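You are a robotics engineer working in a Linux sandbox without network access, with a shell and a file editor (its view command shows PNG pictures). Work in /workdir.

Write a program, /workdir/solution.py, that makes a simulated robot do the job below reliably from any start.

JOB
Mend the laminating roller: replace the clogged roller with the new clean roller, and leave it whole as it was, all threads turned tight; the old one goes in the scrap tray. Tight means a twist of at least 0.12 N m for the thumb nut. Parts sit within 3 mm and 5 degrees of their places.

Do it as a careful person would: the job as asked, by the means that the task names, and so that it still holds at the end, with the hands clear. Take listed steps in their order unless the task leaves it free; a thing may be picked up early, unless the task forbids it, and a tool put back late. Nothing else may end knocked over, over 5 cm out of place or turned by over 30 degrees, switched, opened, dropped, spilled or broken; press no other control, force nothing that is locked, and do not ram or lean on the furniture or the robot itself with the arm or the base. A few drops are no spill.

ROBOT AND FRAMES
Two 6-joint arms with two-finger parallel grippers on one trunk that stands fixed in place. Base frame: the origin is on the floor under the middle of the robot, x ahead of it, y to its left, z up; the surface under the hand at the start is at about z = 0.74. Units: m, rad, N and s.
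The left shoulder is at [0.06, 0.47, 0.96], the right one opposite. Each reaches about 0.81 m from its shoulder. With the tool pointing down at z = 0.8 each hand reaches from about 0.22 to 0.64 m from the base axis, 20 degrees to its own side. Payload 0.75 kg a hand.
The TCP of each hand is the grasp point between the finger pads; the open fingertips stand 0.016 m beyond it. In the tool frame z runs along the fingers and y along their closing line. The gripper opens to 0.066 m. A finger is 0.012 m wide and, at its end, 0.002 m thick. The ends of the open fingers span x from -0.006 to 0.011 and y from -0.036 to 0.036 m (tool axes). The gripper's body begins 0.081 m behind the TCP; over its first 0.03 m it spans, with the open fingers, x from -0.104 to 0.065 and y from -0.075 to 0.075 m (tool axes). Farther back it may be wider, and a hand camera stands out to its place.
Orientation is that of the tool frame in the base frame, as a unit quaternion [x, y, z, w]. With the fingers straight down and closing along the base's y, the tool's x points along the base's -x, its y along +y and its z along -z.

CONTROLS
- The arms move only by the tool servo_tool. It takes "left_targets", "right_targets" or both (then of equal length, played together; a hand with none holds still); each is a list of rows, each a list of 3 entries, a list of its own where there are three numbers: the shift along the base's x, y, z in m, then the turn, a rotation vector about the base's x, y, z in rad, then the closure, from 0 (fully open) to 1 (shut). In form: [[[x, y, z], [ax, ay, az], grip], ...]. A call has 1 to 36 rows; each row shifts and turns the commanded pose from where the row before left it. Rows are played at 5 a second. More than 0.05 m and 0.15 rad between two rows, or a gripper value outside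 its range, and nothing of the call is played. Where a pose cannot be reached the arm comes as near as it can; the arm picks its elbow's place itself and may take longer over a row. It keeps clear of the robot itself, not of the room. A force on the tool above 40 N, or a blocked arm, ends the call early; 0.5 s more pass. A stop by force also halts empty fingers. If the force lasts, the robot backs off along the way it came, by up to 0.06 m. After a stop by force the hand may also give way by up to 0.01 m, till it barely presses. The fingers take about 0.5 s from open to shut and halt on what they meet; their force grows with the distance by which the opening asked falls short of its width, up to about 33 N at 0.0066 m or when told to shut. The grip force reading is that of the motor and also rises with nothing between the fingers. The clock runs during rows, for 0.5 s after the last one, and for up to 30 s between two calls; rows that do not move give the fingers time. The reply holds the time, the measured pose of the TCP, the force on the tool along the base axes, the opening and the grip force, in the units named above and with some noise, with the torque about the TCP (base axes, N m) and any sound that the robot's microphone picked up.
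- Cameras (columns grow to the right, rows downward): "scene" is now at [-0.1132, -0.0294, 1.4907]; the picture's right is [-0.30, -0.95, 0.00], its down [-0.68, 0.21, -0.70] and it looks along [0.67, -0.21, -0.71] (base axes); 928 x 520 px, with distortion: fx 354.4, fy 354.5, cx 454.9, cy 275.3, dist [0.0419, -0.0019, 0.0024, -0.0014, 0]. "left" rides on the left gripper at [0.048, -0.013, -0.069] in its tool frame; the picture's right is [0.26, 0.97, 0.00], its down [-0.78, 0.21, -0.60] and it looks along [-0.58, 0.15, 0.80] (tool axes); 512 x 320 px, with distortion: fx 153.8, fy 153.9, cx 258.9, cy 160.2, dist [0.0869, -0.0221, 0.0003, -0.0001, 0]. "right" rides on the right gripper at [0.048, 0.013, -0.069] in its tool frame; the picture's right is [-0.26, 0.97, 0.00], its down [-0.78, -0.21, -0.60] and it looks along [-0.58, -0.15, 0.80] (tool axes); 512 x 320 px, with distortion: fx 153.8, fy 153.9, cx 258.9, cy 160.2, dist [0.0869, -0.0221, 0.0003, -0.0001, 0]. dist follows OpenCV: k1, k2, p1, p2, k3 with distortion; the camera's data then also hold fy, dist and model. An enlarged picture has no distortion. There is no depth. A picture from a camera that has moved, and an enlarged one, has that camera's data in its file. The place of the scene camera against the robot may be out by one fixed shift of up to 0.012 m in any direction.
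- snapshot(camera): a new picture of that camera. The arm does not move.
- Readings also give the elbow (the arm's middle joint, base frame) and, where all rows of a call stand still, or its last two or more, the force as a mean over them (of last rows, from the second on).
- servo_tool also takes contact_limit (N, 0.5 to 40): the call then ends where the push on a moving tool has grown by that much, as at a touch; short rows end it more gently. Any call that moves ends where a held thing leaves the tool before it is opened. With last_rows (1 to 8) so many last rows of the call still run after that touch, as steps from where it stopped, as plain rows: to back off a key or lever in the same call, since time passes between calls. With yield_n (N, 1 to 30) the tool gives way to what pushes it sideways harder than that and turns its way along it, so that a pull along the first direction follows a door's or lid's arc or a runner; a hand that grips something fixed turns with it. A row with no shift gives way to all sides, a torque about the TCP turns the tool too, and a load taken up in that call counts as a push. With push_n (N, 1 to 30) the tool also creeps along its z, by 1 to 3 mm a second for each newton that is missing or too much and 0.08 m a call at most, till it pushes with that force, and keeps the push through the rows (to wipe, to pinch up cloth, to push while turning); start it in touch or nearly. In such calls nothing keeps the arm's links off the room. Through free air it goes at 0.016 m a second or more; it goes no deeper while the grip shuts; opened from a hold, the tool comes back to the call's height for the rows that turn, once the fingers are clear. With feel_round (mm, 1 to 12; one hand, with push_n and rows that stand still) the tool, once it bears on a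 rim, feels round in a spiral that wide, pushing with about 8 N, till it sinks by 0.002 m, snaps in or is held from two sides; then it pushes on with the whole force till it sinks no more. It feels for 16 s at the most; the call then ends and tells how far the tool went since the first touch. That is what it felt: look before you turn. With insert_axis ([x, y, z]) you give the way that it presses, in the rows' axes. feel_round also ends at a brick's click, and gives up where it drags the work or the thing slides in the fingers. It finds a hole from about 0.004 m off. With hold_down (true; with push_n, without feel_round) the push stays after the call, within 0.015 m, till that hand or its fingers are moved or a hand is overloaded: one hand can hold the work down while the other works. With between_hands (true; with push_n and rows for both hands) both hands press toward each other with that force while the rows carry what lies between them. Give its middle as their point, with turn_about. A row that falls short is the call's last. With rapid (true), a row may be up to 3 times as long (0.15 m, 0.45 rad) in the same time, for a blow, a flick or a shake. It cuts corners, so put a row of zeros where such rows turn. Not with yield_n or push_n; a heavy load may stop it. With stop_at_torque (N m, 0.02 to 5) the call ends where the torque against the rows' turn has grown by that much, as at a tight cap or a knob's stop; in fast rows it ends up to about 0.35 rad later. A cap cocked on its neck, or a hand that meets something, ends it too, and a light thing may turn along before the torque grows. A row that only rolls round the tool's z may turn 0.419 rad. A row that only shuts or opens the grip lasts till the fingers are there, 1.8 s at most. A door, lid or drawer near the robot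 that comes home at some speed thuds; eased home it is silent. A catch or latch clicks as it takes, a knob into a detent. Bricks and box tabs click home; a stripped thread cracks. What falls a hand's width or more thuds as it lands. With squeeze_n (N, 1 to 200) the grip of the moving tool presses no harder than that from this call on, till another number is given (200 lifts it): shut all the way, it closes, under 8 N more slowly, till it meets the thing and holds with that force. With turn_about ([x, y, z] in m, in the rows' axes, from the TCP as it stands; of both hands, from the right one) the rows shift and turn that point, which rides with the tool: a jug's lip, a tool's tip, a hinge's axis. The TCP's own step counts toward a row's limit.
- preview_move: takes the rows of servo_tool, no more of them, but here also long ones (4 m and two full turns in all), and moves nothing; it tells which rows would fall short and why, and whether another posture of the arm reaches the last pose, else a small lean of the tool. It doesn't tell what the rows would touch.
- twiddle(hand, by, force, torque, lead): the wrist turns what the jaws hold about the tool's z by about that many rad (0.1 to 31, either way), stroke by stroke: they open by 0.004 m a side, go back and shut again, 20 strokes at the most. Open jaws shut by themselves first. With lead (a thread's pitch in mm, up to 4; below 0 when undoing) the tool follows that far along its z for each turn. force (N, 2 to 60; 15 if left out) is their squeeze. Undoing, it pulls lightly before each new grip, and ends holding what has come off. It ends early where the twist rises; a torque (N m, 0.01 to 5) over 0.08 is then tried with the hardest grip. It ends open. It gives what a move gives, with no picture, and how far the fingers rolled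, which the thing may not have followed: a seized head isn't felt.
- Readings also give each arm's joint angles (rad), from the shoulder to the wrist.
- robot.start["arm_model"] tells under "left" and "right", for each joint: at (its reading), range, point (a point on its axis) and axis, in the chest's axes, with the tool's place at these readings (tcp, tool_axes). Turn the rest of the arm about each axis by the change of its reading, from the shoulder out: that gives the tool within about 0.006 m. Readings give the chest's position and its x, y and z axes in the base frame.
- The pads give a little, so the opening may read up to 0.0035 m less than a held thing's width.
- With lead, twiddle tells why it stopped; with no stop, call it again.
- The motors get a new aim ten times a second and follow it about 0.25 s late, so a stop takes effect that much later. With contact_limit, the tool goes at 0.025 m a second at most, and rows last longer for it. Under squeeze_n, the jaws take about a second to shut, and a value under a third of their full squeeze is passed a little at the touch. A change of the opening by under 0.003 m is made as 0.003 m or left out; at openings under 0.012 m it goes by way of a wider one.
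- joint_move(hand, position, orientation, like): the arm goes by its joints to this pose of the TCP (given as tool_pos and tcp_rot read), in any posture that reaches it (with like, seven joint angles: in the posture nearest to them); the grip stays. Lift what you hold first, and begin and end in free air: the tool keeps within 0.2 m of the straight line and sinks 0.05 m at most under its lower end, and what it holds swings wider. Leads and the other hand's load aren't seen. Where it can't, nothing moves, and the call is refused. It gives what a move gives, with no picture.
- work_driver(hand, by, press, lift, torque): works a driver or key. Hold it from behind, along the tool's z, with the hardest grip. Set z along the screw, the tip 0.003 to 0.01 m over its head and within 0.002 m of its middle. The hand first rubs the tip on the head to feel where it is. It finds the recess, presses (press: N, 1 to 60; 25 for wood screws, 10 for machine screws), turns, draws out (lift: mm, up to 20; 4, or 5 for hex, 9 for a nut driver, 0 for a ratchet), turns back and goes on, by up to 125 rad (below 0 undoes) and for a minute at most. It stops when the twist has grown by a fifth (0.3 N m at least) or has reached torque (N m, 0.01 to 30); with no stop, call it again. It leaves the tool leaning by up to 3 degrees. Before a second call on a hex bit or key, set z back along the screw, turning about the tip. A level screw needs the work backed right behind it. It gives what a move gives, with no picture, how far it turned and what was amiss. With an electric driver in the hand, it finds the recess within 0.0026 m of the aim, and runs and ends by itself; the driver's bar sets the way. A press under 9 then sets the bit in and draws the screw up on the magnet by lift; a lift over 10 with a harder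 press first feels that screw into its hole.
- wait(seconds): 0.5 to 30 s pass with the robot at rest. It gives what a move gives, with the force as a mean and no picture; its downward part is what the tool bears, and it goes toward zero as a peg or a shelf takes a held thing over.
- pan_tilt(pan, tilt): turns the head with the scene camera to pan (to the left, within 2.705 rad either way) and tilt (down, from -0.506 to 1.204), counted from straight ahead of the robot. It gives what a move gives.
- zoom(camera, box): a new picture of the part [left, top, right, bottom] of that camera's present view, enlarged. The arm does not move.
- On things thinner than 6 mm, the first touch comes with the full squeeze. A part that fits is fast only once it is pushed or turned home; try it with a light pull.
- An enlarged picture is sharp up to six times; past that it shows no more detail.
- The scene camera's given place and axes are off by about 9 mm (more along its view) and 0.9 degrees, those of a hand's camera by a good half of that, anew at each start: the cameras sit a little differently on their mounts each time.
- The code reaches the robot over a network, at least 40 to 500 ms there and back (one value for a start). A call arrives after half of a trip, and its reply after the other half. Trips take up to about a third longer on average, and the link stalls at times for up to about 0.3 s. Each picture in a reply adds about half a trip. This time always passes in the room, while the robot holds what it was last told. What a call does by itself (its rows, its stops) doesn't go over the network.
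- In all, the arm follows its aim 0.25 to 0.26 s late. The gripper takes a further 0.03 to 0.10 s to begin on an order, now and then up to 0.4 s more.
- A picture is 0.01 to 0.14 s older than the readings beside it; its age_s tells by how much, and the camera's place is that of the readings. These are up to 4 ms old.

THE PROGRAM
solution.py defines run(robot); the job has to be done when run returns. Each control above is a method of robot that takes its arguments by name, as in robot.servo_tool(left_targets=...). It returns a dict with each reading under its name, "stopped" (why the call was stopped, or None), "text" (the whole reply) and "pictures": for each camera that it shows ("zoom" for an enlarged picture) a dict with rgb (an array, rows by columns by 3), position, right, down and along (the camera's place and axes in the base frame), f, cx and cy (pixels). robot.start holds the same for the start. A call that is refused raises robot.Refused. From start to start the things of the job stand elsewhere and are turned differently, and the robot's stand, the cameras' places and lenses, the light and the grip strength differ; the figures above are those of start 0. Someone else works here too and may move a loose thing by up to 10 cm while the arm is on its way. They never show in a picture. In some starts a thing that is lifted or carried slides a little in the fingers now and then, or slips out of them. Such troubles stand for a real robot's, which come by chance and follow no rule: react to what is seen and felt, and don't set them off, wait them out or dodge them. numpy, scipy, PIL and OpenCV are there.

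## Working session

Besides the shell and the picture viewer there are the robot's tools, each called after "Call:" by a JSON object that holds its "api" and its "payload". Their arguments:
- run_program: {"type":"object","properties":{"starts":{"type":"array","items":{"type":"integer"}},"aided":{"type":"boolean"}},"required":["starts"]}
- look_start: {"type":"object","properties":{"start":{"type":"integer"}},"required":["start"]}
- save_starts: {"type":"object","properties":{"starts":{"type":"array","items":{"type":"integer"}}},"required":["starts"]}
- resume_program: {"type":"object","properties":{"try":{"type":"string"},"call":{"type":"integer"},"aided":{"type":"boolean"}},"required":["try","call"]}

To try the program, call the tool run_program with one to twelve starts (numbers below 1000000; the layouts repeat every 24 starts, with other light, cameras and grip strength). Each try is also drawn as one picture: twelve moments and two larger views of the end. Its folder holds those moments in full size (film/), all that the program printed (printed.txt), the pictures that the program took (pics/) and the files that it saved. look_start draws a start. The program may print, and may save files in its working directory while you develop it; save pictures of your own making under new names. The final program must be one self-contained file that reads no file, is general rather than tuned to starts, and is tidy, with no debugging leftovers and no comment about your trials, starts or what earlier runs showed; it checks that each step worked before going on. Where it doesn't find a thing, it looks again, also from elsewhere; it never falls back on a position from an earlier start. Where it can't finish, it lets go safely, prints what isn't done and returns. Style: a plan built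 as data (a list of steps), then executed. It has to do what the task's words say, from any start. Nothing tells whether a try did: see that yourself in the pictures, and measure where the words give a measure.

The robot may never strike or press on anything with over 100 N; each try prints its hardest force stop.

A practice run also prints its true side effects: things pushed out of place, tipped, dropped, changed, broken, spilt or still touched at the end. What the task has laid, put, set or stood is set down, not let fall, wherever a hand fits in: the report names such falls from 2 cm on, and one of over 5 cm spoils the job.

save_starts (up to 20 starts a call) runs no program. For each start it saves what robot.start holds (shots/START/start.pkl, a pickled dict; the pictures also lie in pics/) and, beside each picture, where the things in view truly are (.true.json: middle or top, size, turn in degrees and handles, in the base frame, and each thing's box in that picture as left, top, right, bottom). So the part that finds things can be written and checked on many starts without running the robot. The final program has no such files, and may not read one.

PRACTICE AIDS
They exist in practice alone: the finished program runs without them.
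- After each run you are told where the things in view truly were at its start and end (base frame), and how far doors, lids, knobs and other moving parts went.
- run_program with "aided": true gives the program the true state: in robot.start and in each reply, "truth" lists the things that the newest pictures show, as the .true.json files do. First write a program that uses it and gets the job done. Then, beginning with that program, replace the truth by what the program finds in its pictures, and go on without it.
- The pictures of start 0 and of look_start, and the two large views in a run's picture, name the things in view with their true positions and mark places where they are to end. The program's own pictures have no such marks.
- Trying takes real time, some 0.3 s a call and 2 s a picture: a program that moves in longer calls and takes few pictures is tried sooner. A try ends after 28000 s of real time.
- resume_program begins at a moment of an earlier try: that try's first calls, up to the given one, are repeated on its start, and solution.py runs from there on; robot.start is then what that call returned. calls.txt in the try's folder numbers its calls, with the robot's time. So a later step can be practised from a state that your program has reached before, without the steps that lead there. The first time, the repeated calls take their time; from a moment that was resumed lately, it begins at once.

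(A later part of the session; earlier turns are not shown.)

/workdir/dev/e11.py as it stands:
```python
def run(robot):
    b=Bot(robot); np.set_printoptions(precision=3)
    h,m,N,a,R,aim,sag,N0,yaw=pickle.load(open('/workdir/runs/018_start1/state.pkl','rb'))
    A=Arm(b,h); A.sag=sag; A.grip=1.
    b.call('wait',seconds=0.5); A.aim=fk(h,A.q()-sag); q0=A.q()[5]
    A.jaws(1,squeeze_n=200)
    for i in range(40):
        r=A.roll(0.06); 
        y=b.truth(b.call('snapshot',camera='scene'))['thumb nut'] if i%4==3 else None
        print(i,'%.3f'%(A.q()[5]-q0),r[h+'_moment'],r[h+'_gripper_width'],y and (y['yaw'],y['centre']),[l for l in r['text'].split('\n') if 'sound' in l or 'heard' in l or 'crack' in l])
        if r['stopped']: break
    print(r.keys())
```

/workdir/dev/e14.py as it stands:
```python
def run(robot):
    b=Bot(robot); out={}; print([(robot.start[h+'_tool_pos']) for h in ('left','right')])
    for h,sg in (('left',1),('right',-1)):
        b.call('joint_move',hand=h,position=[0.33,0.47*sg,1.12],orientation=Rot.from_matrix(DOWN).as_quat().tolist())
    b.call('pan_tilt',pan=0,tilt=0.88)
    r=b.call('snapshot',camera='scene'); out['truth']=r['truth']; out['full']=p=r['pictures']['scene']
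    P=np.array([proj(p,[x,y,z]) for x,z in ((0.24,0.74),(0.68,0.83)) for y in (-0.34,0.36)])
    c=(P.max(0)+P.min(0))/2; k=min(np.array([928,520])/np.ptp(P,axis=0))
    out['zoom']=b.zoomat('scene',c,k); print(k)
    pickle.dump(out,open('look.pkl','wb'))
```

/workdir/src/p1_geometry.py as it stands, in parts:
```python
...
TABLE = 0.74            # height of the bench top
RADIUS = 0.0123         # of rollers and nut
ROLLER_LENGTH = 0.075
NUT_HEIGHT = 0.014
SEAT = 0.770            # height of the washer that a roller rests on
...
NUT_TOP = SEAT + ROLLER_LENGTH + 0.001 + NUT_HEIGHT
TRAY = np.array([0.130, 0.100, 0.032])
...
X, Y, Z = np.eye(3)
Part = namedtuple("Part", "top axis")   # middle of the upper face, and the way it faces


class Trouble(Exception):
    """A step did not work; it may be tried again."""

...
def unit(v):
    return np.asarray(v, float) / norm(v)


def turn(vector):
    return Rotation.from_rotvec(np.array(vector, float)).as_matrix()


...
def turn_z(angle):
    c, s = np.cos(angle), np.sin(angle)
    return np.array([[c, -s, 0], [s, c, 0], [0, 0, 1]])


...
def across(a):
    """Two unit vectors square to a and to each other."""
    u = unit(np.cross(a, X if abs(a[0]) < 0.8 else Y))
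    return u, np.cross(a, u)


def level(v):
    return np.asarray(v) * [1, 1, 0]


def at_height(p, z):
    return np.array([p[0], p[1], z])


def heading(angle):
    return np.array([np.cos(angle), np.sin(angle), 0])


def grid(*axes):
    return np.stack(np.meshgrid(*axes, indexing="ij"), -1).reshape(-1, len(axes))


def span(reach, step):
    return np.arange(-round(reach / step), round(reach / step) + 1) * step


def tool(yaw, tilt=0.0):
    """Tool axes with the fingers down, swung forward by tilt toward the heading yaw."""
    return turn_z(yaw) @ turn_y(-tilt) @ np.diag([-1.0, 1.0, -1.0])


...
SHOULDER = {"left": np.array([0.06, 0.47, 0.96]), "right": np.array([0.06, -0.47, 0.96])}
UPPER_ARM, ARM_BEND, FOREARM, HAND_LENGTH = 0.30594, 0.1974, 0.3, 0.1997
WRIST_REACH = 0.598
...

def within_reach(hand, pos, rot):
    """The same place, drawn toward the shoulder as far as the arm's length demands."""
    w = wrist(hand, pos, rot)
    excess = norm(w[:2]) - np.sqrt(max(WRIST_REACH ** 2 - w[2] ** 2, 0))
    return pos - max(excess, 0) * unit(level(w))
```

View /tmp/p.png

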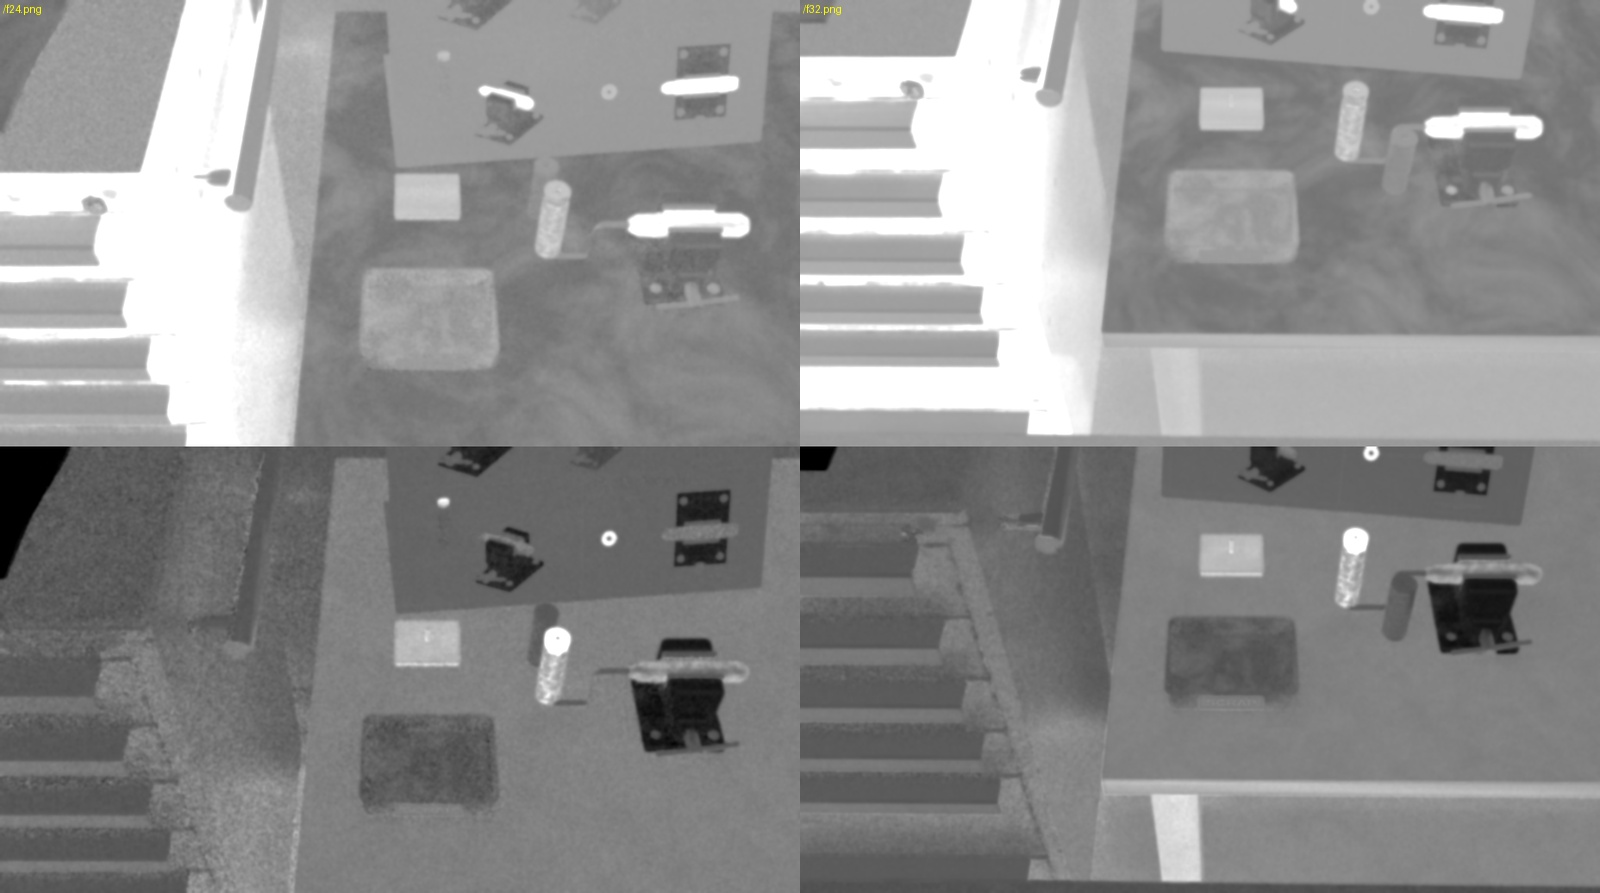

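```bash
cd /workdir/src; cat > p2_view.py <<'E'
# ------------------------------------------------------------------- pictures

# Mean and spread of log(R/G), log(G/B) and log brightness, each less the bench's.
COLOURS = {
    "bench": ((0.00, 0.00, -0.10), (0.055, 0.030, 0.25)),
    "brass": ((0.43, 0.74, -0.15), (0.090, 0.220, 0.40)),
    "resin": ((0.43, 0.25, -0.05), (0.080, 0.100, 0.30)),
    "steel": ((0.13, -0.14, 0.00), (0.045, 0.040, 0.28)),
    "paper": ((0.15, -0.15, 0.60), (0.030, 0.030, 0.10)),
    "tray": ((0.20, -0.17, -0.58), (0.045, 0.050, 0.16)),
    "red": ((0.88, 0.03, -0.10), (0.170, 0.100, 0.35)),
    "blue": ((-0.10, -0.42, -0.40), (0.070, 0.090, 0.35)),
}


def log_colour(rgb, blur):
    r, g, b = cv2.split(np.log(cv2.GaussianBlur(rgb.astype(np.float32), (0, 0), blur) + 8))
    return cv2.merge([r - g, g - b, (r + g + b) / 3])


def bench_colour(rgb):
    """The colour of the green bench in this camera, which sets its white balance."""
    pixels = log_colour(rgb, 1.5).reshape(-1, 3)
    green = pixels[(pixels[:, 1] - pixels[:, 0] > 0.16) & (pixels[:, 0] < 0.02) & (pixels[:, 1] > 0.04)]
    if len(green) < 0.03 * len(pixels):
        raise Trouble("the bench is not in view")
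    return np.median(green, 0)


def cylinder(part, length, radius=RADIUS):
    """Corners of a cylinder that hangs from the part's top."""
    u, v = across(part.axis)
    angles = np.linspace(0, 2 * np.pi, 20, endpoint=False)[:, None]
    ring = part.top + radius * (np.cos(angles) * u + np.sin(angles) * v)
    return np.vstack([ring, ring - length * part.axis])


def block(middle, yaw, size):
    """Corners of a box that stands on the bench."""
    corners = grid([-0.5, 0.5], [-0.5, 0.5], [0, 1]) * size
    return at_height(middle, TABLE) + corners @ turn_z(yaw).T


class View:
    """An undistorted picture with the place and axes of its camera."""

    def __init__(self, picture, place, axes, bench=None):
        self.rgb, self.f = picture["rgb"], picture["f"]
        self.centre = np.array([picture["cx"], picture["cy"]])
        self.place, self.axes, self.bench = place, axes, bench
        self.hidden = np.zeros(self.rgb.shape[:2], np.uint8)
        self.classes = None
        self.soften(1.0)

    def soften(self, blur):
        self.image = cv2.GaussianBlur(np.sqrt(self.rgb.astype(np.float32) / 255 + 0.01), (0, 0), blur)

    def project(self, points):
        d = (np.asarray(points) - self.place) @ self.axes.T
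        return self.centre + self.f * d[..., :2] / np.maximum(d[..., 2:], 0.005)

    def ray(self, pixel):
        return unit(np.r_[(pixel - self.centre) / self.f, 1] @ self.axes)

    def on_level(self, pixel, z):
        ray = self.ray(pixel)
        return self.place + ray * (z - self.place[2]) / ray[2]

    def scale(self, point):
        """Pixels to the metre at this point."""
        return self.f / ((point - self.place) @ self.axes[2])

    def shows(self, pixels):
        size = np.array(self.rgb.shape[1::-1])
        inside = np.all((pixels > 3) & (pixels < size - 4), -1)
        return inside & (self.sample(self.hidden, pixels) == 0)

    def hide(self, points, margin=0):
        hull = cv2.convexHull(np.clip(self.project(points), -2e4, 2e4).astype(np.int32))
        cv2.fillConvexPoly(self.hidden, hull, 1)
        cv2.polylines(self.hidden, [hull], True, 1, max(1, int(2 * margin)))

    @staticmethod
    def sample(image, pixels):
        flat = pixels.reshape(len(pixels), -1, 2).astype(np.float32)
        values = cv2.remap(image, flat, None, cv2.INTER_LINEAR, borderMode=cv2.BORDER_REPLICATE)
        return values.reshape(pixels.shape[:-1] + image.shape[2:])

    def evidence(self, *colours):
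        """Per pixel: 1 where it has one of these colours, -1 where not, 0 where it is hidden."""
        if self.classes is None:
            colour = log_colour(self.rgb, max(1.5, self.f / 400 if self.rgb is None else 1.5)) - self.bench
            weights = {name: np.exp(-0.5 * (((colour - np.float32(mean)) / np.float32(spread)) ** 2).sum(2))
                       for name, (mean, spread) in COLOURS.items()}
            total = sum(weights.values()) + 1e-3
            self.classes = {name: weight / total for name, weight in weights.items()}
        share = sum(self.classes[name] for name in colours)
        return ((2 * share - 1) * (self.hidden == 0)).astype(np.float32)

    def match(self, evidence, solid, reach):
        """Slide a convex solid's outline over the evidence; give its best score and shift in pixels."""
        pixels = self.project(solid)
        rim = int(np.clip(0.005 * self.scale(solid.mean(0)), 4, 40))
        corner = np.floor(pixels.min(0)) - rim
        size = np.ceil(pixels.max(0) - corner).astype(int) + rim + 1
        if size.max() > 1500:
            return -1.0, np.zeros(2)
        hull = cv2.convexHull(np.round((pixels - corner) * 16).astype(np.int32))
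        inside = cv2.fillConvexPoly(np.zeros(size[::-1], np.float32), hull, 1, shift=4)
        around = cv2.polylines(inside.copy(), [hull], True, 1, 2 * rim, shift=4) - inside
        window = cv2.warpAffine(evidence, np.c_[np.eye(2), reach - corner], tuple(map(int, size + 2 * reach)))
        scores = cv2.matchTemplate(window, 0.65 * inside / inside.sum() - 0.35 * around / around.sum(), cv2.TM_CCORR)
        _, best, _, where = cv2.minMaxLoc(scores)
        return best, np.array(where) - reach

    def edges(self, pixels, normals, reach, keep=3):
        """The strongest edges across an outline: their offsets along the normals, and their strengths."""
        steps, along = np.arange(-reach - 2, reach + 3.0), np.arange(-3, 4.0)
        tangents = np.c_[-normals[:, 1], normals[:, 0]]
        patch = (pixels[:, None, None] + steps[None, :, None, None] * normals[:, None, None]
                 + along[None, None, :, None] * tangents[:, None, None])
        profile = self.sample(self.image, patch).mean(2)
        slope = norm(profile[:, 2:] - profile[:, :-2], axis=2)
        before, here, after = slope[:, :-2], slope[:, 1:-1], slope[:, 2:]
        peaks = np.where((here >= before) & (here > after), here, 0)
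        offsets = steps[2:-2] + np.clip(0.5 * (before - after) / np.minimum(before - 2 * here + after, -1e-9), -1, 1)
        order = np.argsort(-peaks, 1)[:, :keep]
        return np.take_along_axis(offsets, order, 1), np.take_along_axis(peaks, order, 1)

    def normals(self, points, tangents):
        pixels = self.project(points)
        d = self.project(points + 1e-4 * tangents) - pixels
        d /= norm(d, axis=1, keepdims=True) + 1e-12
        return pixels, np.c_[d[:, 1], -d[:, 0]]


E
cat > p5_room.py <<'E'
# ------------------------------------------------------------------ the bench

Box = namedtuple("Box", "middle yaw size")      # stands on the bench; size is length, width, height
Kind = namedtuple("Kind", "colour length")
KINDS = {"nut": Kind("brass", NUT_HEIGHT), "clogged roller": Kind("resin", ROLLER_LENGTH),
         "clean roller": Kind("steel", ROLLER_LENGTH)}
STAND = np.array([0.070, 0.060, 0.012])
LEAFLET_LEAN = 0.36     # how far the leaflet recedes for each metre of height


def standing(place, length, floor=TABLE):
    return Part(at_height(place, floor + length), Z)


def lying(middle, yaw, length, floor=TABLE):
    return Part(at_height(middle, floor + RADIUS) + heading(yaw) * length / 2, heading(yaw))


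def middle_of(part, length):
    return part.top - part.axis * length / 2


class Room:
    """Where things are on the bench, as the scene camera shows them."""

    def __init__(self):
        self.axle = self.handle = self.leaflet = self.tray = self.stand = None
        self.parts = {}                                 # name -> Part, for those not in a hand
        self.mounted = {"nut", "clogged roller"}        # those that are on the axle
        self.view = self.bench = None

    def search(self, evidence, shape, width, yaws=(0,), allowed=lambda place: True):
        """The best score, place and yaw of the solid shape(place, yaw) in the evidence."""
        view = self.view
        level_z = shape(np.zeros(3), 0).mean(0)[2]
        pixels = int(width * view.scale(np.array([0.45, 0, level_z])))
        blobs = cv2.blur(evidence, (pixels, pixels)) - 0.5 * cv2.blur(evidence, (3 * pixels, 3 * pixels))
        best, tried = (-1.0, None, 0.0), 0
        for _ in range(40):
            _, peak, _, seed = cv2.minMaxLoc(blobs)
            if peak < 0 or tried == 6:
                break
            cv2.circle(blobs, seed, pixels, -2, -1)
            place = view.on_level(np.array(seed), level_z)
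            if not allowed(place):
                continue
            tried += 1
            step = np.pi / len(yaws)
            options = yaws
            for reach in (int(0.04 * view.scale(place)), 8, 4):
                (score, shift), yaw = max(((view.match(evidence, shape(place, a), reach), a) for a in options),
                                          key=lambda found: found[0][0])
                place = view.on_level(view.project(place) + shift, level_z)
                step /= 3
                options = yaw + span(2 * step, step) if len(yaws) > 1 else yaws
            if score > best[0] and allowed(place):
                best = (score, place, yaw)
        return best

    def find_frame(self):
        """Find the axle by the clogged roller and its nut, and the way the handle runs from it."""
        view = self.view
        brass = view.evidence("brass")

        def has_nut(place):
            return view.match(brass, cylinder(standing(place, NUT_TOP - TABLE), 0.01), 25)[0] > 0.4

        score, place, _ = self.search(view.evidence("resin", "brass"),
                                      lambda p, _: cylinder(standing(p, NUT_TOP - TABLE), NUT_TOP - SEAT), 0.024)
        if score < 0.5 or not has_nut(place):
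            raise Trouble("the laminating roller is not in view")
        self.axle = at_height(place, 0)
        red = view.evidence("red")
        self.handle = max(span(np.pi, 0.03), key=lambda a: view.match(
            red, cylinder(Part(self.axle + 0.185 * heading(a) + 0.812 * Z, heading(a)), 0.115), 2)[0])
        self.parts = {"nut": Part(self.axle + NUT_TOP * Z, Z),
                      "clogged roller": standing(self.axle, ROLLER_LENGTH, SEAT)}

    def find_leaflet(self):
        """Find the foot line of the leaflet, which stands behind the work."""
        view = self.view
        paper = view.evidence("paper")
        lines = grid(self.axle[0] + np.arange(0.06, 0.35, 0.003), span(0.4, 0.02))
        normals = np.array([heading(a) for a in lines[:, 1]])
        feet = np.c_[lines[:, 0], np.full(len(lines), self.axle[1]), np.full(len(lines), TABLE)]
        points = feet[:, None] + span(0.15, 0.005)[None, :, None] * np.cross(Z, normals)[:, None]
        scores = sum(view.sample(paper, view.project(points + d * normals[:, None])).mean(1) * np.sign(d)
                     for d in (-0.03, -0.015, -0.004, 0.004, 0.015, 0.03)) / 6
        best = np.argmax(scores)
        if scores[best] > 0.35:
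            self.leaflet = (feet[best], normals[best])

    def find_bench(self):
        """The bench's outline, as the hull of its green."""
        green = cv2.morphologyEx((self.view.evidence("bench") > 0.5).astype(np.uint8), cv2.MORPH_OPEN, np.ones((9, 9)))
        self.bench = cv2.convexHull(cv2.findNonZero(green))

    def on_bench(self, place):
        foot = at_height(place, TABLE)
        if self.leaflet and (foot - self.leaflet[0]) @ self.leaflet[1] > 0:
            return False
        return cv2.pointPolygonTest(self.bench, tuple(self.view.project(foot)), False) > 0

    def find_box(self, colour, size, width):
        score, place, yaw = self.search(self.view.evidence(colour), lambda p, a: block(p, a, size), width,
                                        np.arange(12) * np.pi / 12, self.on_bench)
        return Box(at_height(place, TABLE), yaw, size) if score > 0.4 else None

    def find_part(self, name):
        """A loose part, standing or lying, or None."""
        colour, length = KINDS[name]
        evidence = self.view.evidence(colour)
        up = self.search(evidence, lambda p, _: cylinder(standing(p, length), length), 0.02, allowed=self.on_bench)
        down = self.search(evidence, lambda p, a: cylinder(lying(p, a, length), length), 0.02,
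                           np.arange(12) * np.pi / 12, self.on_bench)
        self.scores = (up[0], down[0])
        if max(up[0], down[0]) < 0.4:
            return None
        return standing(up[1], length) if up[0] > down[0] - 0.04 else lying(down[1], down[2], length)

    def update(self, view, held=None):
        """Take in a new picture.  What it does not show keeps its last place; the names seen are returned."""
        self.view = view
        if self.axle is None:
            self.find_frame()
        if self.bench is None:
            self.find_bench()
        self.find_leaflet()
        for name in self.mounted:
            view.hide(cylinder(self.parts[name], KINDS[name].length), 2)
        self.tray = self.find_box("tray", TRAY, 0.09) or self.tray
        self.stand = self.find_box("resin", STAND, 0.05) or self.stand
        if self.stand:
            view.hide(block(*self.stand), 2)
        seen = set(self.mounted)
        for name in set(KINDS) - self.mounted - {held}:
            part = self.find_part(name)
            if part:
                self.parts[name] = part
                seen.add(name)
        return seen


E
cat > /tmp/tscene.py <<'E'
import pickle,time,glob,sys
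exec(''.join(open('/workdir/src/'+f).read() for f in ('p1_geometry.py','p2_view.py','p5_room.py')))
np.set_printoptions(precision=0,suppress=True,linewidth=200)
for s in range(24,36):
    d=pickle.load(open(f'/workdir/runs/023_start{s}/look.pkl','rb')); p=d['zoom']; T={t['name']:t for t in d['truth']}
    t0=time.time(); v=View(p,p['position'],np.array([p['right'],p['down'],p['along']]),bench_colour(p['rgb'])); r=Room(); seen=r.update(v)
    off=level(np.array(T['thumb nut']['centre'])-r.axle); c=r.parts.get('clean roller')
    print(s,'%.1fs'%(time.time()-t0),'off',off[:2]*1000,'handle %.2f'%r.handle,'tray',r.tray and ((r.tray.middle+off-T['scrap']['top'])[:2]*1000,round((r.tray.yaw*57.3-T['scrap']['yaw']+90)%180-90)),
      'stand',r.stand and (r.stand.middle+off-T.get('roller stand',{'centre':np.zeros(3)})['centre'])[:2]*1000,'leaf',r.leaflet and ((r.leaflet[0]-r.axle)[0].round(3),r.leaflet[1][1].round(2)),
      'clean',c and ((middle_of(c,.075)+off-T['clean roller']['centre'])*1000,c.axis[2]),'%.2f %.2f'%r.scores, 'nut?',r.find_part('nut') is not None,'%.2f %.2f'%r.scores,'old?',r.find_part('clogged roller') is not None,'%.2f %.2f'%r.scores)
E
python /tmp/tscene.py
```

```text
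24 0.8s off [11.  2.] handle -1.56 tray (array([ 5., -3.]), 5) stand [513. -14.] leaf (np.float64(0.15), np.float64(0.1)) clean (array([ 0., -1.,  0.]), np.float64(1.0)) 0.49 0.49 nut? False 0.17 0.18 old? False 0.18 0.20
25 0.8s off [ 12. -15.] handle -1.59 tray (array([ 8., -1.]), 3) stand [517.  89.] leaf (np.float64(0.18), np.float64(-0.1)) clean (array([ 1., -0.,  0.]), np.float64(1.0)) 0.74 0.76 nut? False 0.17 0.18 old? False 0.17 0.19
26 0.9s off [-18.   6.] handle -1.56 tray (array([ 1., -0.]), -1) stand [516. 190.] leaf (np.float64(0.171), np.float64(0.02)) clean (array([ 1., -0.,  0.]), np.float64(1.0)) 0.77 0.75 nut? False 0.16 0.18 old? False 0.16 0.20
27 0.8s off [  0. -21.] handle -1.62 tray (array([3., 3.]), 1) stand [520. 189.] leaf (np.float64(0.195), np.float64(-0.06)) clean (array([ 3., -1.,  0.]), np.float64(1.0)) 0.80 0.77 nut? False 0.17 0.18 old? False 0.17 0.20
28 0.8s off [ 2. 13.] handle -1.59 tray (array([-4., -1.]), 0) stand [514. 189.] leaf (np.float64(0.219), np.float64(0.04)) clean (array([ 1., -0.,  0.]), np.float64(1.0)) 0.88 0.71 nut? False 0.17 0.18 old? False 0.17 0.20
29 0.8s off [-26.   8.] handle -1.56 tray (array([-1.,  4.]), 0) stand [518.  93.] leaf (np.float64(0.225), np.float64(0.0)) clean (array([8., 1., 0.]), np.float64(1.0)) 0.85 0.81 nut? False 0.16 0.18 old? False 0.16 0.19
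30 0.7s off [ 7. 13.] handle -1.59 tray (array([ 7., -1.]), -2) stand [566.  38.] leaf (np.float64(0.201), np.float64(0.02)) clean (array([1., 1., 0.]), np.float64(1.0)) 0.91 0.73 nut? False 0.17 0.18 old? False 0.17 0.21
31 0.8s off [-13. -10.] handle -1.56 tray (array([6., 1.]), 0) stand [518.  -8.] leaf (np.float64(0.177), np.float64(0.1)) clean None 0.27 0.26 nut? False 0.17 0.18 old? False 0.16 0.21
32 0.7s off [-15.  12.] handle -1.59 tray (array([3., 2.]), -2) stand [615. -10.] leaf (np.float64(0.174), np.float64(-0.12)) clean (array([ 0., -1.,  0.]), np.float64(1.0)) 0.77 0.73 nut? False 0.17 0.18 old? False -1.00 -1.00
33 0.7s off [  0. -21.] handle -1.59 tray (array([7., 2.]), 1) stand [528. 110.] leaf (np.float64(0.192), np.float64(0.08)) clean (array([ 6., -2.,  0.]), np.float64(0.0)) 0.18 0.58 nut? False 0.17 0.19 old? False 0.17 0.19
34 0.8s off [0. 2.] handle -1.56 tray (array([ 1., -1.]), -2) stand [515.  38.] leaf (np.float64(0.18), np.float64(0.02)) clean (array([-0., -1.,  0.]), np.float64(1.0)) 0.83 0.81 nut? False 0.17 0.18 old? False 0.17 0.20
35 0.9s off [14. 19.] handle -1.56 tray (array([ 4., -4.]), 0) stand [514.  85.] leaf (np.float64(0.204), np.float64(0.0)) clean (array([-2., -2.,  0.]), np.float64(1.0)) 0.73 0.74 nut? False 0.16 0.18 old? False 0.17 0.20
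```

```bash
cd /workdir; ls runs/021_start1/pics | grep png; ls runs/015_start5/pics | grep png;  ls runs/016_start1/pics | grep png | grep -v scene | head -30; cat runs/021_start1/printed.txt | cut -c1-200 | tail -22
```

```text
119_scene.png
138_scene.png
142_right.png
143_zoom.png
149_zoom.png
156_zoom.png
163_scene.png
164_right.png
165_zoom.png
166_zoom.png
167_scene.png
168_zoom.png
000_left.png
000_right.png
000_scene.png
000_left.png
000_right.png
006_zoom.png
007_zoom.png
011_zoom.png
017_zoom.png
037_zoom.png
049_zoom.png
061_zoom.png
072_zoom.png
086_zoom.png
098_zoom.png
110_zoom.png
117_zoom.png
118_zoom.png
above right t 157.1 [ 0.31 -0.1   0.77] z [-0.01 -0.06 -1.  ] F [-0.6, -0.4, -0.1] M [-0.01, -0.05, -0.02] w 0.0226 30.8 stop None
down [ 0.9  1.1 10. ] [0.8, 2.1, -1.1]
down [0.6 0.9 6.7] [-0.1, 0.3, -0.7]
down [0.1 0.2 3.7] [-0.5, -0.3, -0.5]
down [0.2 1.2 3.1] [-1.4, -1.5, 1.9]
down [0.7 1.8 3.1] [-1.9, -4.7, 7.0]
down [1.1 2.1 2.8] [-3.1, -4.5, 12.5]
down [1.9 3.  0.4] [-2.9, -3.8, 13.3]
down [2.2 3.4 0. ] [-5.1, -5.8, 14.6]
   truth [('clean r', [0.544, 0.01, 0.777], 169.0, 0), ('thumb n', [0.307, -0.094, 0.747], -2.0, 0), ('clogged', [0.425, -0.03, 0.807], -90.0, 0)]
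see tool [-9.88  1.32 27.66] [-31.59   1.44 -47.78] 0.82 0.88 world [425.52 -31.58 837.86] [-1.75  2.97 57.2 ]
see tool [-15.57   0.91 -27.2 ] [-30.66  -0.12 -48.41] 0.82 0.90 world [424.14 -31.11 840.27] [-3.15  1.54 57.19]
shut right t 195.1 [ 0.43 -0.03  0.81] z [ 0.4   0.42 -0.82] F [-0.6, 0.8, -0.3] M [0.07, -0.01, -0.02] w 0.0236 30.9 stop None
see tool [-18.55  -0.43 -24.92] [-35.77  -0.31 -44.76] 0.85 0.96 world [425.85 -29.25 842.73] [ 0.05  4.3  57.14]
up [ 0.2 -0.6 19.1] [3.4, 4.1, -3.2] [-0.04, -0.02, 0.03]
up [ 0.2 -0.7 40.2] [2.3, 2.0, -1.5] [-0.07, 0.01, 0.02]
up [ 0.2 -1.  58. ] [3.1, 3.6, -3.0] [0.1, -0.15, 0.08]
up [ 0.4 -0.8 79.7] [2.6, 3.3, -0.1] [-0.07, 0.05, -0.01]
up [-4.   0.4 99.6] [1.1, 1.5, -1.7] [-0.09, 0.0, -0.03]
   truth [('clean r', [0.544, 0.01, 0.777], 169.0, 0), ('thumb n', [0.307, -0.094, 0.747], -2.0, 0), ('clogged', [0.42, -0.029, 0.907], -93.0, 2)]
see tool [-14.57  -0.22 -28.06] [-31.75   0.17 -47.7 ] 0.93 0.93 world [418.5  -32.33 942.62] [-3.42  1.28 57.18]
```

```bash
cd /workdir; cat > /tmp/th.py <<'E'
import pickle,json
exec(''.join(open('/workdir/src/'+f).read() for f in ('p1_geometry.py','p2_view.py')))
def load(f):
    j=json.load(open(f[:-4]+'.json')); j['rgb']=cv2.imread(f)[:,:,::-1].copy(); return j
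b=bench_colour(load('runs/021_start1/pics/142_right.png')['rgb']); print(b, bench_colour(load('runs/021_start1/pics/164_right.png')['rgb']))
rows=[]
for f,c in (('021_start1/pics/143','resin'),('021_start1/pics/156','resin'),('021_start1/pics/165','resin'),('016_start1/pics/011','brass'),('016_start1/pics/037','brass')):
    p=load(f'runs/{f}_zoom.png'); v=View(p,np.zeros(3),np.eye(3),b); print(p['rgb'].shape,p['f'],bench_colour(p['rgb']))
    e=[((v.evidence(k)+1)*127).astype(np.uint8) for k in (c,'steel','bench')]
    rows.append(np.vstack([cv2.resize(x,(400,250),interpolation=cv2.INTER_AREA) for x in ((255*(p['rgb']/255.)**.7).astype(np.uint8),np.dstack([e[0],e[2],e[1]]))]))
cv2.imwrite('/tmp/p.png',np.hstack(rows)[:,:,::-1])
E
python /tmp/th.py
```

```text
[-0.10867834  0.16535568  4.7744927 ] [-0.10284853  0.16492128  4.6982646 ]
(320, 512, 3) 321.3 [-0.09396267  0.16544867  4.598787  ]
(320, 512, 3) 316.4 [-0.07691681  0.16667819  4.6914587 ]
(320, 512, 3) 320.9 [-0.1019659   0.16796255  4.7723994 ]
(320, 512, 3) 471.4 [-0.10071254  0.16551661  4.7715435 ]
(320, 512, 3) 474.2 [-0.09583616  0.15013266  4.8837485 ]
```

View /tmp/p.png

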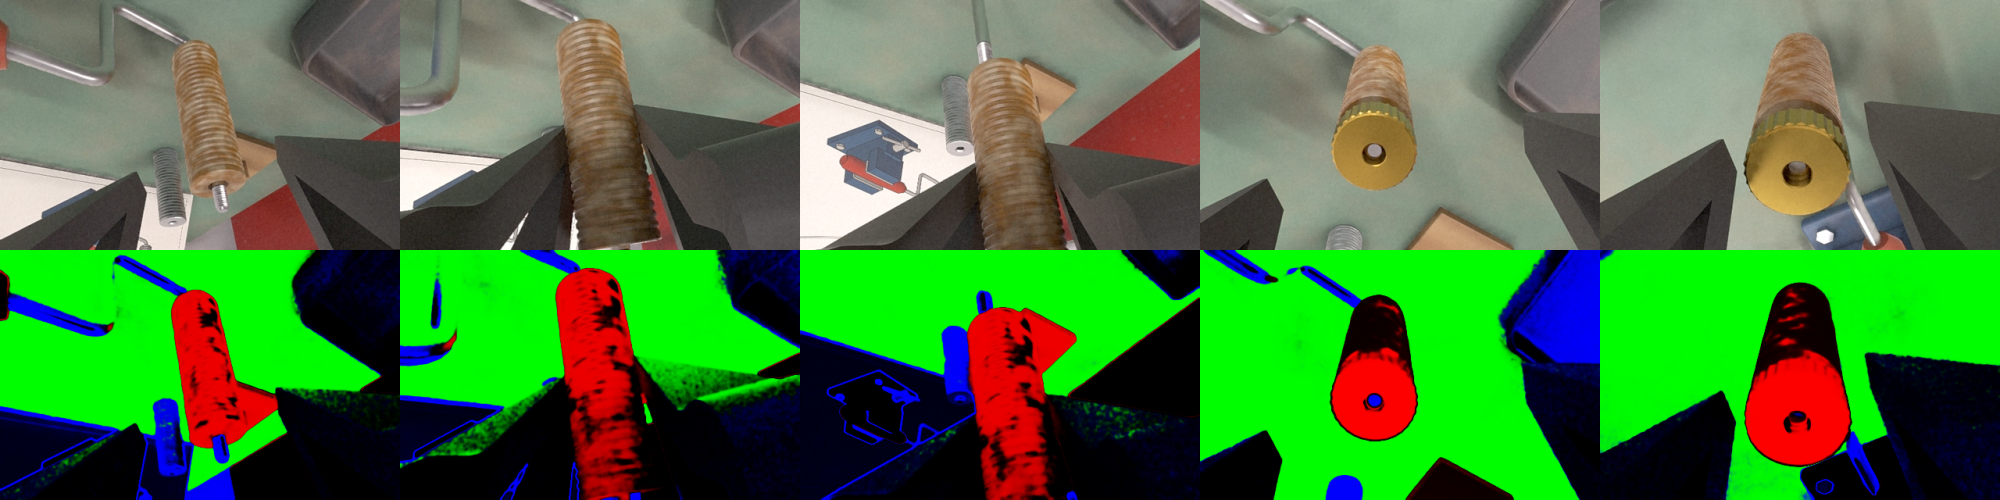

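```bash
cd /workdir/src; python - <<'E'
import re
s=open('p1_geometry.py').read()
i=s.index('def within_reach')
s=s[:i]+'''def within_reach(hand, pos, rot):
    """The same tool axes, leaned away from the shoulder as far as the arm's length demands."""
    out = pos - SHOULDER[hand]
    cos = (out @ out + HAND_LENGTH ** 2 - WRIST_REACH ** 2) / (2 * norm(out) * HAND_LENGTH)
    excess = np.arccos(rot[:, 2] @ unit(out)) - np.arccos(np.clip(cos, -1, 1))
    return turn(unit(np.cross(rot[:, 2], out)) * excess) @ rot if excess > 0 else rot


'''
s=s.replace('''Part = namedtuple("Part", "top axis")   # middle of the upper face, and the way it faces
''','''Part = namedtuple("Part", "top axis")   # middle of the upper face, and the way it faces
Kind = namedtuple("Kind", "colour length")
NUT, OLD, NEW = "thumb nut", "clogged roller", "clean roller"
KINDS = {NUT: Kind("brass", NUT_HEIGHT), OLD: Kind("resin", ROLLER_LENGTH), NEW: Kind("steel", ROLLER_LENGTH)}
''')
s=s.replace('''def tool(yaw''','''def moved(part, shift, rot=np.eye(3)):
    return Part(shift + rot @ part.top, rot @ part.axis)


def below_top(part, depth):
    return part.top - depth * part.axis


def tool(yaw''')
open('p1_geometry.py','w').write(s)
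s=open('p2_view.py').read()
s=s.replace("max(1.5, self.f / 400 if self.rgb is None else 1.5)","1.5")
s=s.replace('''    "resin": ((0.43, 0.25, -0.05), (0.080, 0.100, 0.30)),''','''    "resin": ((0.40, 0.20, -0.05), (0.085, 0.120, 0.33)),''')
s=s.replace('''    def soften(self, blur):
        self.image = cv2.GaussianBlur(np.sqrt(self.rgb.astype(np.float32) / 255 + 0.01), (0, 0), blur)
''','''    def soften(self, blur, vivid=0):
        """Prepare the image for finding edges; vivid stresses colour over shading."""
        image = cv2.GaussianBlur(np.sqrt(self.rgb.astype(np.float32) / 255 + 0.01), (0, 0), blur)
        self.image = (image + vivid * (image - image.mean(2, keepdims=True))) * blur
''')
open('p2_view.py','w').write(s)
E
cat > p3_eye.py <<'E'
# --------------------------------------------------------------- hand cameras

HAND_PICTURE, HAND_FOCAL, HAND_CENTRE = np.array([512, 320]), 153.8, np.array([258.9, 160.2])
# Corners of a finger's outline in the tool frame, with y counted from its pad.
FINGER = np.array([[13.15, 12.06, -9], [8.8, 0.21, 14.89], [-1.27, -0.13, 13.96], [-9.51, 2.16, -9]]) / 1000

# Outlines: kind of line, radius, its depths under the top face, and the number of points.
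NUT_FACE = [("top", 0.012, 0, 0, 60), ("hole", 0.0037, 0, 0, 24)]
NUT_ON_ROLLER = NUT_FACE + [("side", RADIUS, 0.017, 0.088, 30), ("bottom", RADIUS, 0.090, 0, 50)]
ROLLER = [("top", RADIUS, 0, 0, 60), ("side", RADIUS, 0.002, 0.073, 40), ("bottom", RADIUS, ROLLER_LENGTH, 0, 60)]


def outline(shape, part, eye):
    """Points and tangents of a turned part's outline, and which of them show from the eye."""
    rise = (eye - part.top) @ part.axis
    toward = eye - part.top - rise * part.axis
    distance, u = norm(toward), unit(toward)
    v = np.cross(part.axis, u)
    points, tangents, visible = [], [], []
    for kind, radius, depth, end, count in shape:
        limb = np.arccos(min(radius / distance, 0.99))
        t = (np.arange(count)[:, None] + 0.5) / count
        if kind == "side":
            for sign in (1, -1):
                rim = radius * (np.cos(limb) * u + sign * np.sin(limb) * v)
                points.append(part.top + rim - (depth + (end - depth) * t) * part.axis)
                tangents.append(np.tile(-sign * part.axis, (count, 1)))
                visible.append(np.full(count, distance > radius))
            continue
        angle = 2 * np.pi * t - np.pi
        points.append(below_top(part, depth) + radius * (np.cos(angle) * u + np.sin(angle) * v))
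        tangents.append(np.cos(angle) * v - np.sin(angle) * u)
        near, above = np.abs(angle[:, 0]) < 0.97 * limb, (rise + depth) / distance
        visible.append({"top": near | (above > 0.1), "bottom": near | (above < -0.1),
                        "hole": np.full(count, above > 0.3)}[kind])
    return np.vstack(points), np.vstack(tangents), np.concatenate(visible)


def robust_fit(misses, weights, x, spread, scale):
    """Minimise misses(x), damping those beyond scale, with x drawn toward zero by its spread."""
    for _ in range(4):
        r = misses(x)
        slope = np.stack([(misses(x + step) - r) / 1e-6 for step in 1e-6 * np.eye(len(x))], 1)
        w = weights / (1 + (r / scale) ** 2)
        prior = 4 / np.asarray(spread) ** 2
        x = x - np.linalg.solve(slope.T @ (slope * w[:, None]) + np.diag(prior), slope.T @ (r * w) + prior * x)
    return x


def fit_outline(views, shape, guess, reaches, lean):
    """Draw a part's outline onto the edges in the views; give the part and the share of edges that agree."""
    u, v = across(guess.axis)
    middle = 0.5 * max(line[2] for line in shape)

    def part(x):
        axis = unit(guess.axis + x[3] * u + x[4] * v)
        return Part(below_top(guess, middle) + x[:3] + middle * axis, axis)

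    def misses(x):
        points = outline(shape, part(x), views[0].place)[0]
        return np.concatenate([((edge - view.project(points)) * normal).sum(1)
                               for view, (edge, normal) in zip(views, found)])

    x = np.zeros(5)
    for reach in reaches:
        points, tangents, visible = outline(shape, part(x), views[0].place)
        found, weights, shown = [], [], []
        for view in views:
            width = max(2, round(reach * view.scale(below_top(guess, middle))))
            view.soften(max(1.0, width / 4), vivid=3)
            pixels, normals = view.normals(points, tangents)
            offsets, strengths = view.edges(pixels, normals, width)
            pick = np.arange(len(pixels)), np.argmax(np.minimum(strengths, 0.12) / (1 + 2 * (offsets / width) ** 2), 1)
            found.append((pixels + offsets[pick][:, None] * normals, normals))
            shown.append(visible & view.shows(pixels))
            weights.append(shown[-1] * np.clip(strengths[pick] / 0.05, 0, 1) * (strengths[pick] > 0.012))
        weights = np.concatenate(weights)
        x = robust_fit(misses, weights, x, [0.02] * 3 + [lean] * 2, max(width / 4, 0.8))
    agree = (np.abs(misses(x)) < max(1.5, 0.6 * width)) & (weights > 0.4)
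    return part(x), agree.sum() / max(np.concatenate(shown).sum(), 20)


def finger_outline(side, width):
    corners = (FINGER + [0, width / 2, 0]) * [1, side, 1]
    points, tangents = [], []
    for a, b, count in zip(corners, corners[1:], (20, 12, 20)):
        points.append(a + (b - a) * (np.arange(count)[:, None] + 0.5) / count)
        tangents.append(np.tile(-side * unit(b - a), (count, 1)))
    return np.vstack(points), np.vstack(tangents)


class Eye:
    """The camera on one hand.  It measures parts in that hand's tool frame."""

    def __init__(self, link, hand):
        self.link, self.hand = link, hand
        s = 1 if hand == "right" else -1
        self.place = np.array([0.0479, s * 0.0127, -0.0696])
        self.axes = Rotation.from_matrix([[-s * 0.2559, 0.9667, 0], [-0.7758, -s * 0.2053, -0.5967],
                                          [-0.5768, -s * 0.1527, 0.8025]]).as_matrix()
        self.bench = None
        self.calibrated = False

    def width(self):
        return self.link.state[self.hand + "_gripper_width"]

    def view(self, points, margin=0.0, most=6):
        """An enlarged picture that takes in these points with a margin around them."""
        d = (np.atleast_2d(points) - self.place) @ self.axes.T
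        depth = np.maximum(d[:, 2:], 0.02)
        flat = np.vstack([(d[:, :2] + step * margin) / depth for step in grid([-1, 1], [-1, 1])])
        r2 = np.minimum((flat ** 2).sum(1, keepdims=True), 3.5)
        pixels = np.clip(HAND_CENTRE + HAND_FOCAL * flat * (1 + 0.0869 * r2 - 0.0221 * r2 ** 2), 0, HAND_PICTURE)
        return View(self.link.zoom(self.hand, pixels, HAND_PICTURE, most), self.place, self.axes, self.bench)

    def without_fingers(self, view):
        stretched = FINGER[[1, 1, 2, 2]] + 2.4 * (FINGER - FINGER[[1, 1, 2, 2]])
        for side in (-1, 1):
            solid = np.vstack([stretched, stretched + [0, 0.06, 0]]) + [0, self.width() / 2, 0]
            view.hide(solid * [1, side, 1], view.f / 120)
        return view

    def calibrate(self):
        """Find how the camera sits on its mount, from the outlines of the open fingers."""
        if self.bench is None:
            self.bench = bench_colour(self.link("snapshot", camera=self.hand)["pictures"][self.hand]["rgb"])
        width = self.width()
        views = [self.view([0.003, side * width / 2, 0.004], most=4) for side in (-1, 1)]
        outlines = [finger_outline(side, width) for side in (-1, 1)]
        shifts, places = grid(span(70, 2.0), span(70, 2.0)), grid(*[span(0.014, 0.0005)] * 3)
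        scores = -20 * (places ** 2).sum(1)
        for view, (points, tangents) in zip(views, outlines):
            pixels, normals = view.normals(points, tangents)
            tried = pixels[None] + shifts[:, None]
            step = view.sample(view.image, tried + 3 * normals) - view.sample(view.image, tried - 3 * normals)
            table = np.clip(step.mean(2), -0.08, 0.08).mean(1).reshape(71, 71)
            cells = (view.project(points[26] - places) - view.project(points[26]) + 70) / 2
            scores += map_coordinates(table, cells.T, order=1)

        def mount(x):
            for view in views:
                view.place, view.axes = self.place + x[:3], self.axes @ turn(x[3:])

        def misses(x):
            mount(x)
            return np.concatenate([((edge - view.project(points)) * normal).sum(1)
                                   for view, (points, _), (edge, normal) in zip(views, outlines, found)])

        x = np.r_[places[np.argmax(scores)], 0, 0, 0]
        for reach in (7, 4, 3):
            mount(x)
            found, weights = [], []
            for view, line in zip(views, outlines):
                pixels, normals = view.normals(*line)
                offsets, strengths = view.edges(pixels, normals, reach, keep=1)
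                found.append((pixels + offsets * normals, normals))
                weights.append((strengths[:, 0] > 0.012) & view.shows(pixels))
            weights = np.concatenate(weights)
            x = robust_fit(misses, weights, x, [1] * 3 + [0.006] * 3, 0.7)
        agree = np.mean((np.abs(misses(x)) < 1) & weights)
        if agree > 0.6:
            self.place, self.axes, self.calibrated = views[0].place, views[0].axes, True
        return agree

    def measure(self, name, guess, doubt, shape, lean=0.1, swings=((0, 0, 0),), fine=False):
        """The part near the guess, or None.  doubt is how far off it may be, swings how it may be turned."""
        colour, length = KINDS[name]
        body = 0.008 if name == NUT else length
        view = self.without_fingers(self.view(cylinder(guess, max(body, shape[-1][2])), doubt + 0.004, most=4))
        evidence, middle = view.evidence(colour), below_top(guess, body / 2)
        options = []
        for nearer, swing in product(span(doubt / 2, max(doubt / 6, 0.002)), swings):
            centre, axis = middle + nearer * unit(self.place - middle), turn(swing) @ guess.axis
            solid = cylinder(Part(centre + axis * body / 2, axis), body)
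            score, shift = view.match(evidence, solid, int(doubt * view.scale(centre)))
            centre = self.place + view.ray(view.project(centre) + shift) * norm(centre - self.place)
            options.append((score, Part(centre + axis * body / 2, axis)))
        score, part = max(options, key=lambda option: option[0])
        if score < 0.3:
            return None
        reaches = (0.003, 0.002, 0.001, 0.0005)
        if name == NUT:
            part, agree = fit_outline([view], NUT_FACE, part, reaches[1:], min(lean, 0.01))
        part, agree = fit_outline([view], shape, part, reaches if shape is not NUT_FACE else reaches[2:], lean)
        if fine and agree > 0.4:
            ends = [self.without_fingers(self.view(cylinder(Part(below_top(part, depth), part.axis), 0.012), 0.003))
                    for depth in (0, length - 0.012)]
            part, agree = fit_outline(ends + [view], shape, part, reaches[2:], lean)
        return part if agree > 0.4 else None


E
cat > /tmp/te.py <<'E'
import pickle,json,time
exec(''.join(open('/workdir/src/'+f).read() for f in ('p1_geometry.py','p2_view.py','p3_eye.py')))
np.set_printoptions(precision=2,suppress=True,linewidth=200)
def load(f):
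    j=json.load(open(f[:-4]+'.json')); j['rgb']=cv2.imread(f)[:,:,::-1].copy(); return j
m=pickle.load(open('runs/021_start1/state.pkl','rb'))[1]
class L:
    def zoom(s,*a): return s.pic
l=L(); e=Eye(l,'right'); e.bench=bench_colour(load('runs/021_start1/pics/142_right.png')['rgb'])
pics=iter([load('runs/016_start1/pics/006_zoom.png'),load('runs/016_start1/pics/007_zoom.png')]); l.zoom=lambda *a: next(pics); l.state={'right_gripper_width':0.066}
print('calib',e.calibrate(),e.place*1000,m[0]*1000); del l.zoom
F=fit_outline; last={}
def fit_outline(views,shape,*a):
    r=F(views,shape,*a); last.update(v=views[0],shape=shape,r=r,g=a[0]); return r
M=View.match
def match(s,*a): r=M(s,*a); last['sc']=max(last.get('sc',-1),r[0]); return r
View.match=match
ims=[]; rng=np.random.default_rng(0)
for f,name,shape,w,c,a in (('021_start1/pics/143',OLD,ROLLER,.053,[-12,1,24],[-.55,0,-.83]),('021_start1/pics/149',OLD,ROLLER,.053,[-15,1,-25],[-.55,0,-.83]),('021_start1/pics/156',OLD,ROLLER,.0236,[-15,0,-26],[-.55,0,-.83]),('021_start1/pics/165',OLD,ROLLER,.0236,[-15,0,-26],[-.55,0,-.83]),
   ('016_start1/pics/011',NUT,NUT_ON_ROLLER,.066,[0,0,30],[0,0,-1]),('016_start1/pics/037',NUT,NUT_FACE,.036,[0,0,4],[0,0,-1])):
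    l.pic=load(f'runs/{f}_zoom.png'); l.state={'right_gripper_width':w}; out=[]; t0=time.time()
    for i in range(6):
        last['sc']=-1; d=0.02 if w>0.06 or '143' in f else 0.008
        r=e.measure(name,Part(np.array(c)/1000+rng.normal(size=3)*d/4,unit(a+rng.normal(size=3)*0.03)),d,shape,lean=0.1 if shape is not NUT_FACE else 0.01)
        if r: out.append(np.r_[r.top*1000,r.axis*57.3,below_top(r,KINDS[name].length)*1000,last['r'][1],last['sc']])
    out=np.array(out); print(f,len(out),'%.2fs'%((time.time()-t0)/6),out.mean(0),'\n     sd',out.std(0))
    v=last['v']; P,_,ok=outline(shape,last['r'][0],v.place); im=(255*(v.rgb/255.)**.7).astype(np.uint8); im[v.hidden>0,2]=140
    for p in v.project(P[ok]): cv2.circle(im,(int(p[0]*16),int(p[1]*16)),14,(0,255,0),-1,cv2.LINE_AA,4)
    ims.append(im)
cv2.imwrite('/tmp/p.png',np.vstack([np.hstack(ims[:3]),np.hstack(ims[3:])])[:,:,::-1])
E
cd /workdir; python /tmp/te.py
```

```text
calib 0.9423076923076923 [ 43.16  13.19 -72.47] [ 43.16  13.19 -72.47]
021_start1/pics/143 6 0.11s [ -9.63   1.5   22.42 -31.5    1.34 -47.85  31.6   -0.25  85.05   0.97   0.65] 
     sd [0.   0.   0.01 0.   0.   0.   0.   0.   0.   0.   0.01]
021_start1/pics/149 6 0.12s [-14.8    1.12 -27.5  -29.95   0.23 -48.84  24.4    0.81  36.44   0.81   0.54] 
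     sd [0.98 0.06 1.07 0.44 0.56 0.28 0.47 0.69 0.84 0.05 0.01]
021_start1/pics/156 6 0.12s [-14.82  -2.24 -21.47 -32.51  -1.13 -47.07  27.73  -0.76  40.13   0.67   0.41] 
     sd [2.25 2.36 2.93 1.99 1.94 1.42 0.39 0.57 2.95 0.12 0.02]
021_start1/pics/165 6 0.12s [-14.4   -2.72 -13.28 -30.86   0.81 -48.07  25.99  -3.79  49.64   0.72   0.34] 
     sd [3.32 1.33 3.19 3.18 2.13 2.19 0.88 1.62 5.75 0.02 0.02]
016_start1/pics/011 6 0.14s [  3.32  -5.97  26.27  -0.36   1.54 -57.25   3.41  -6.35  40.26   0.8    0.84] 
     sd [0.2  0.17 0.55 1.45 1.19 0.01 0.54 0.18 0.55 0.12 0.  ]
016_start1/pics/037 6 0.10s [  1.52  -0.21   0.73  -0.04  -1.61 -57.25   1.53   0.18  14.72   0.75   0.85] 
     sd [0.55 0.15 0.64 1.5  0.99 0.03 0.49 0.3  0.64 0.03 0.  ]
```

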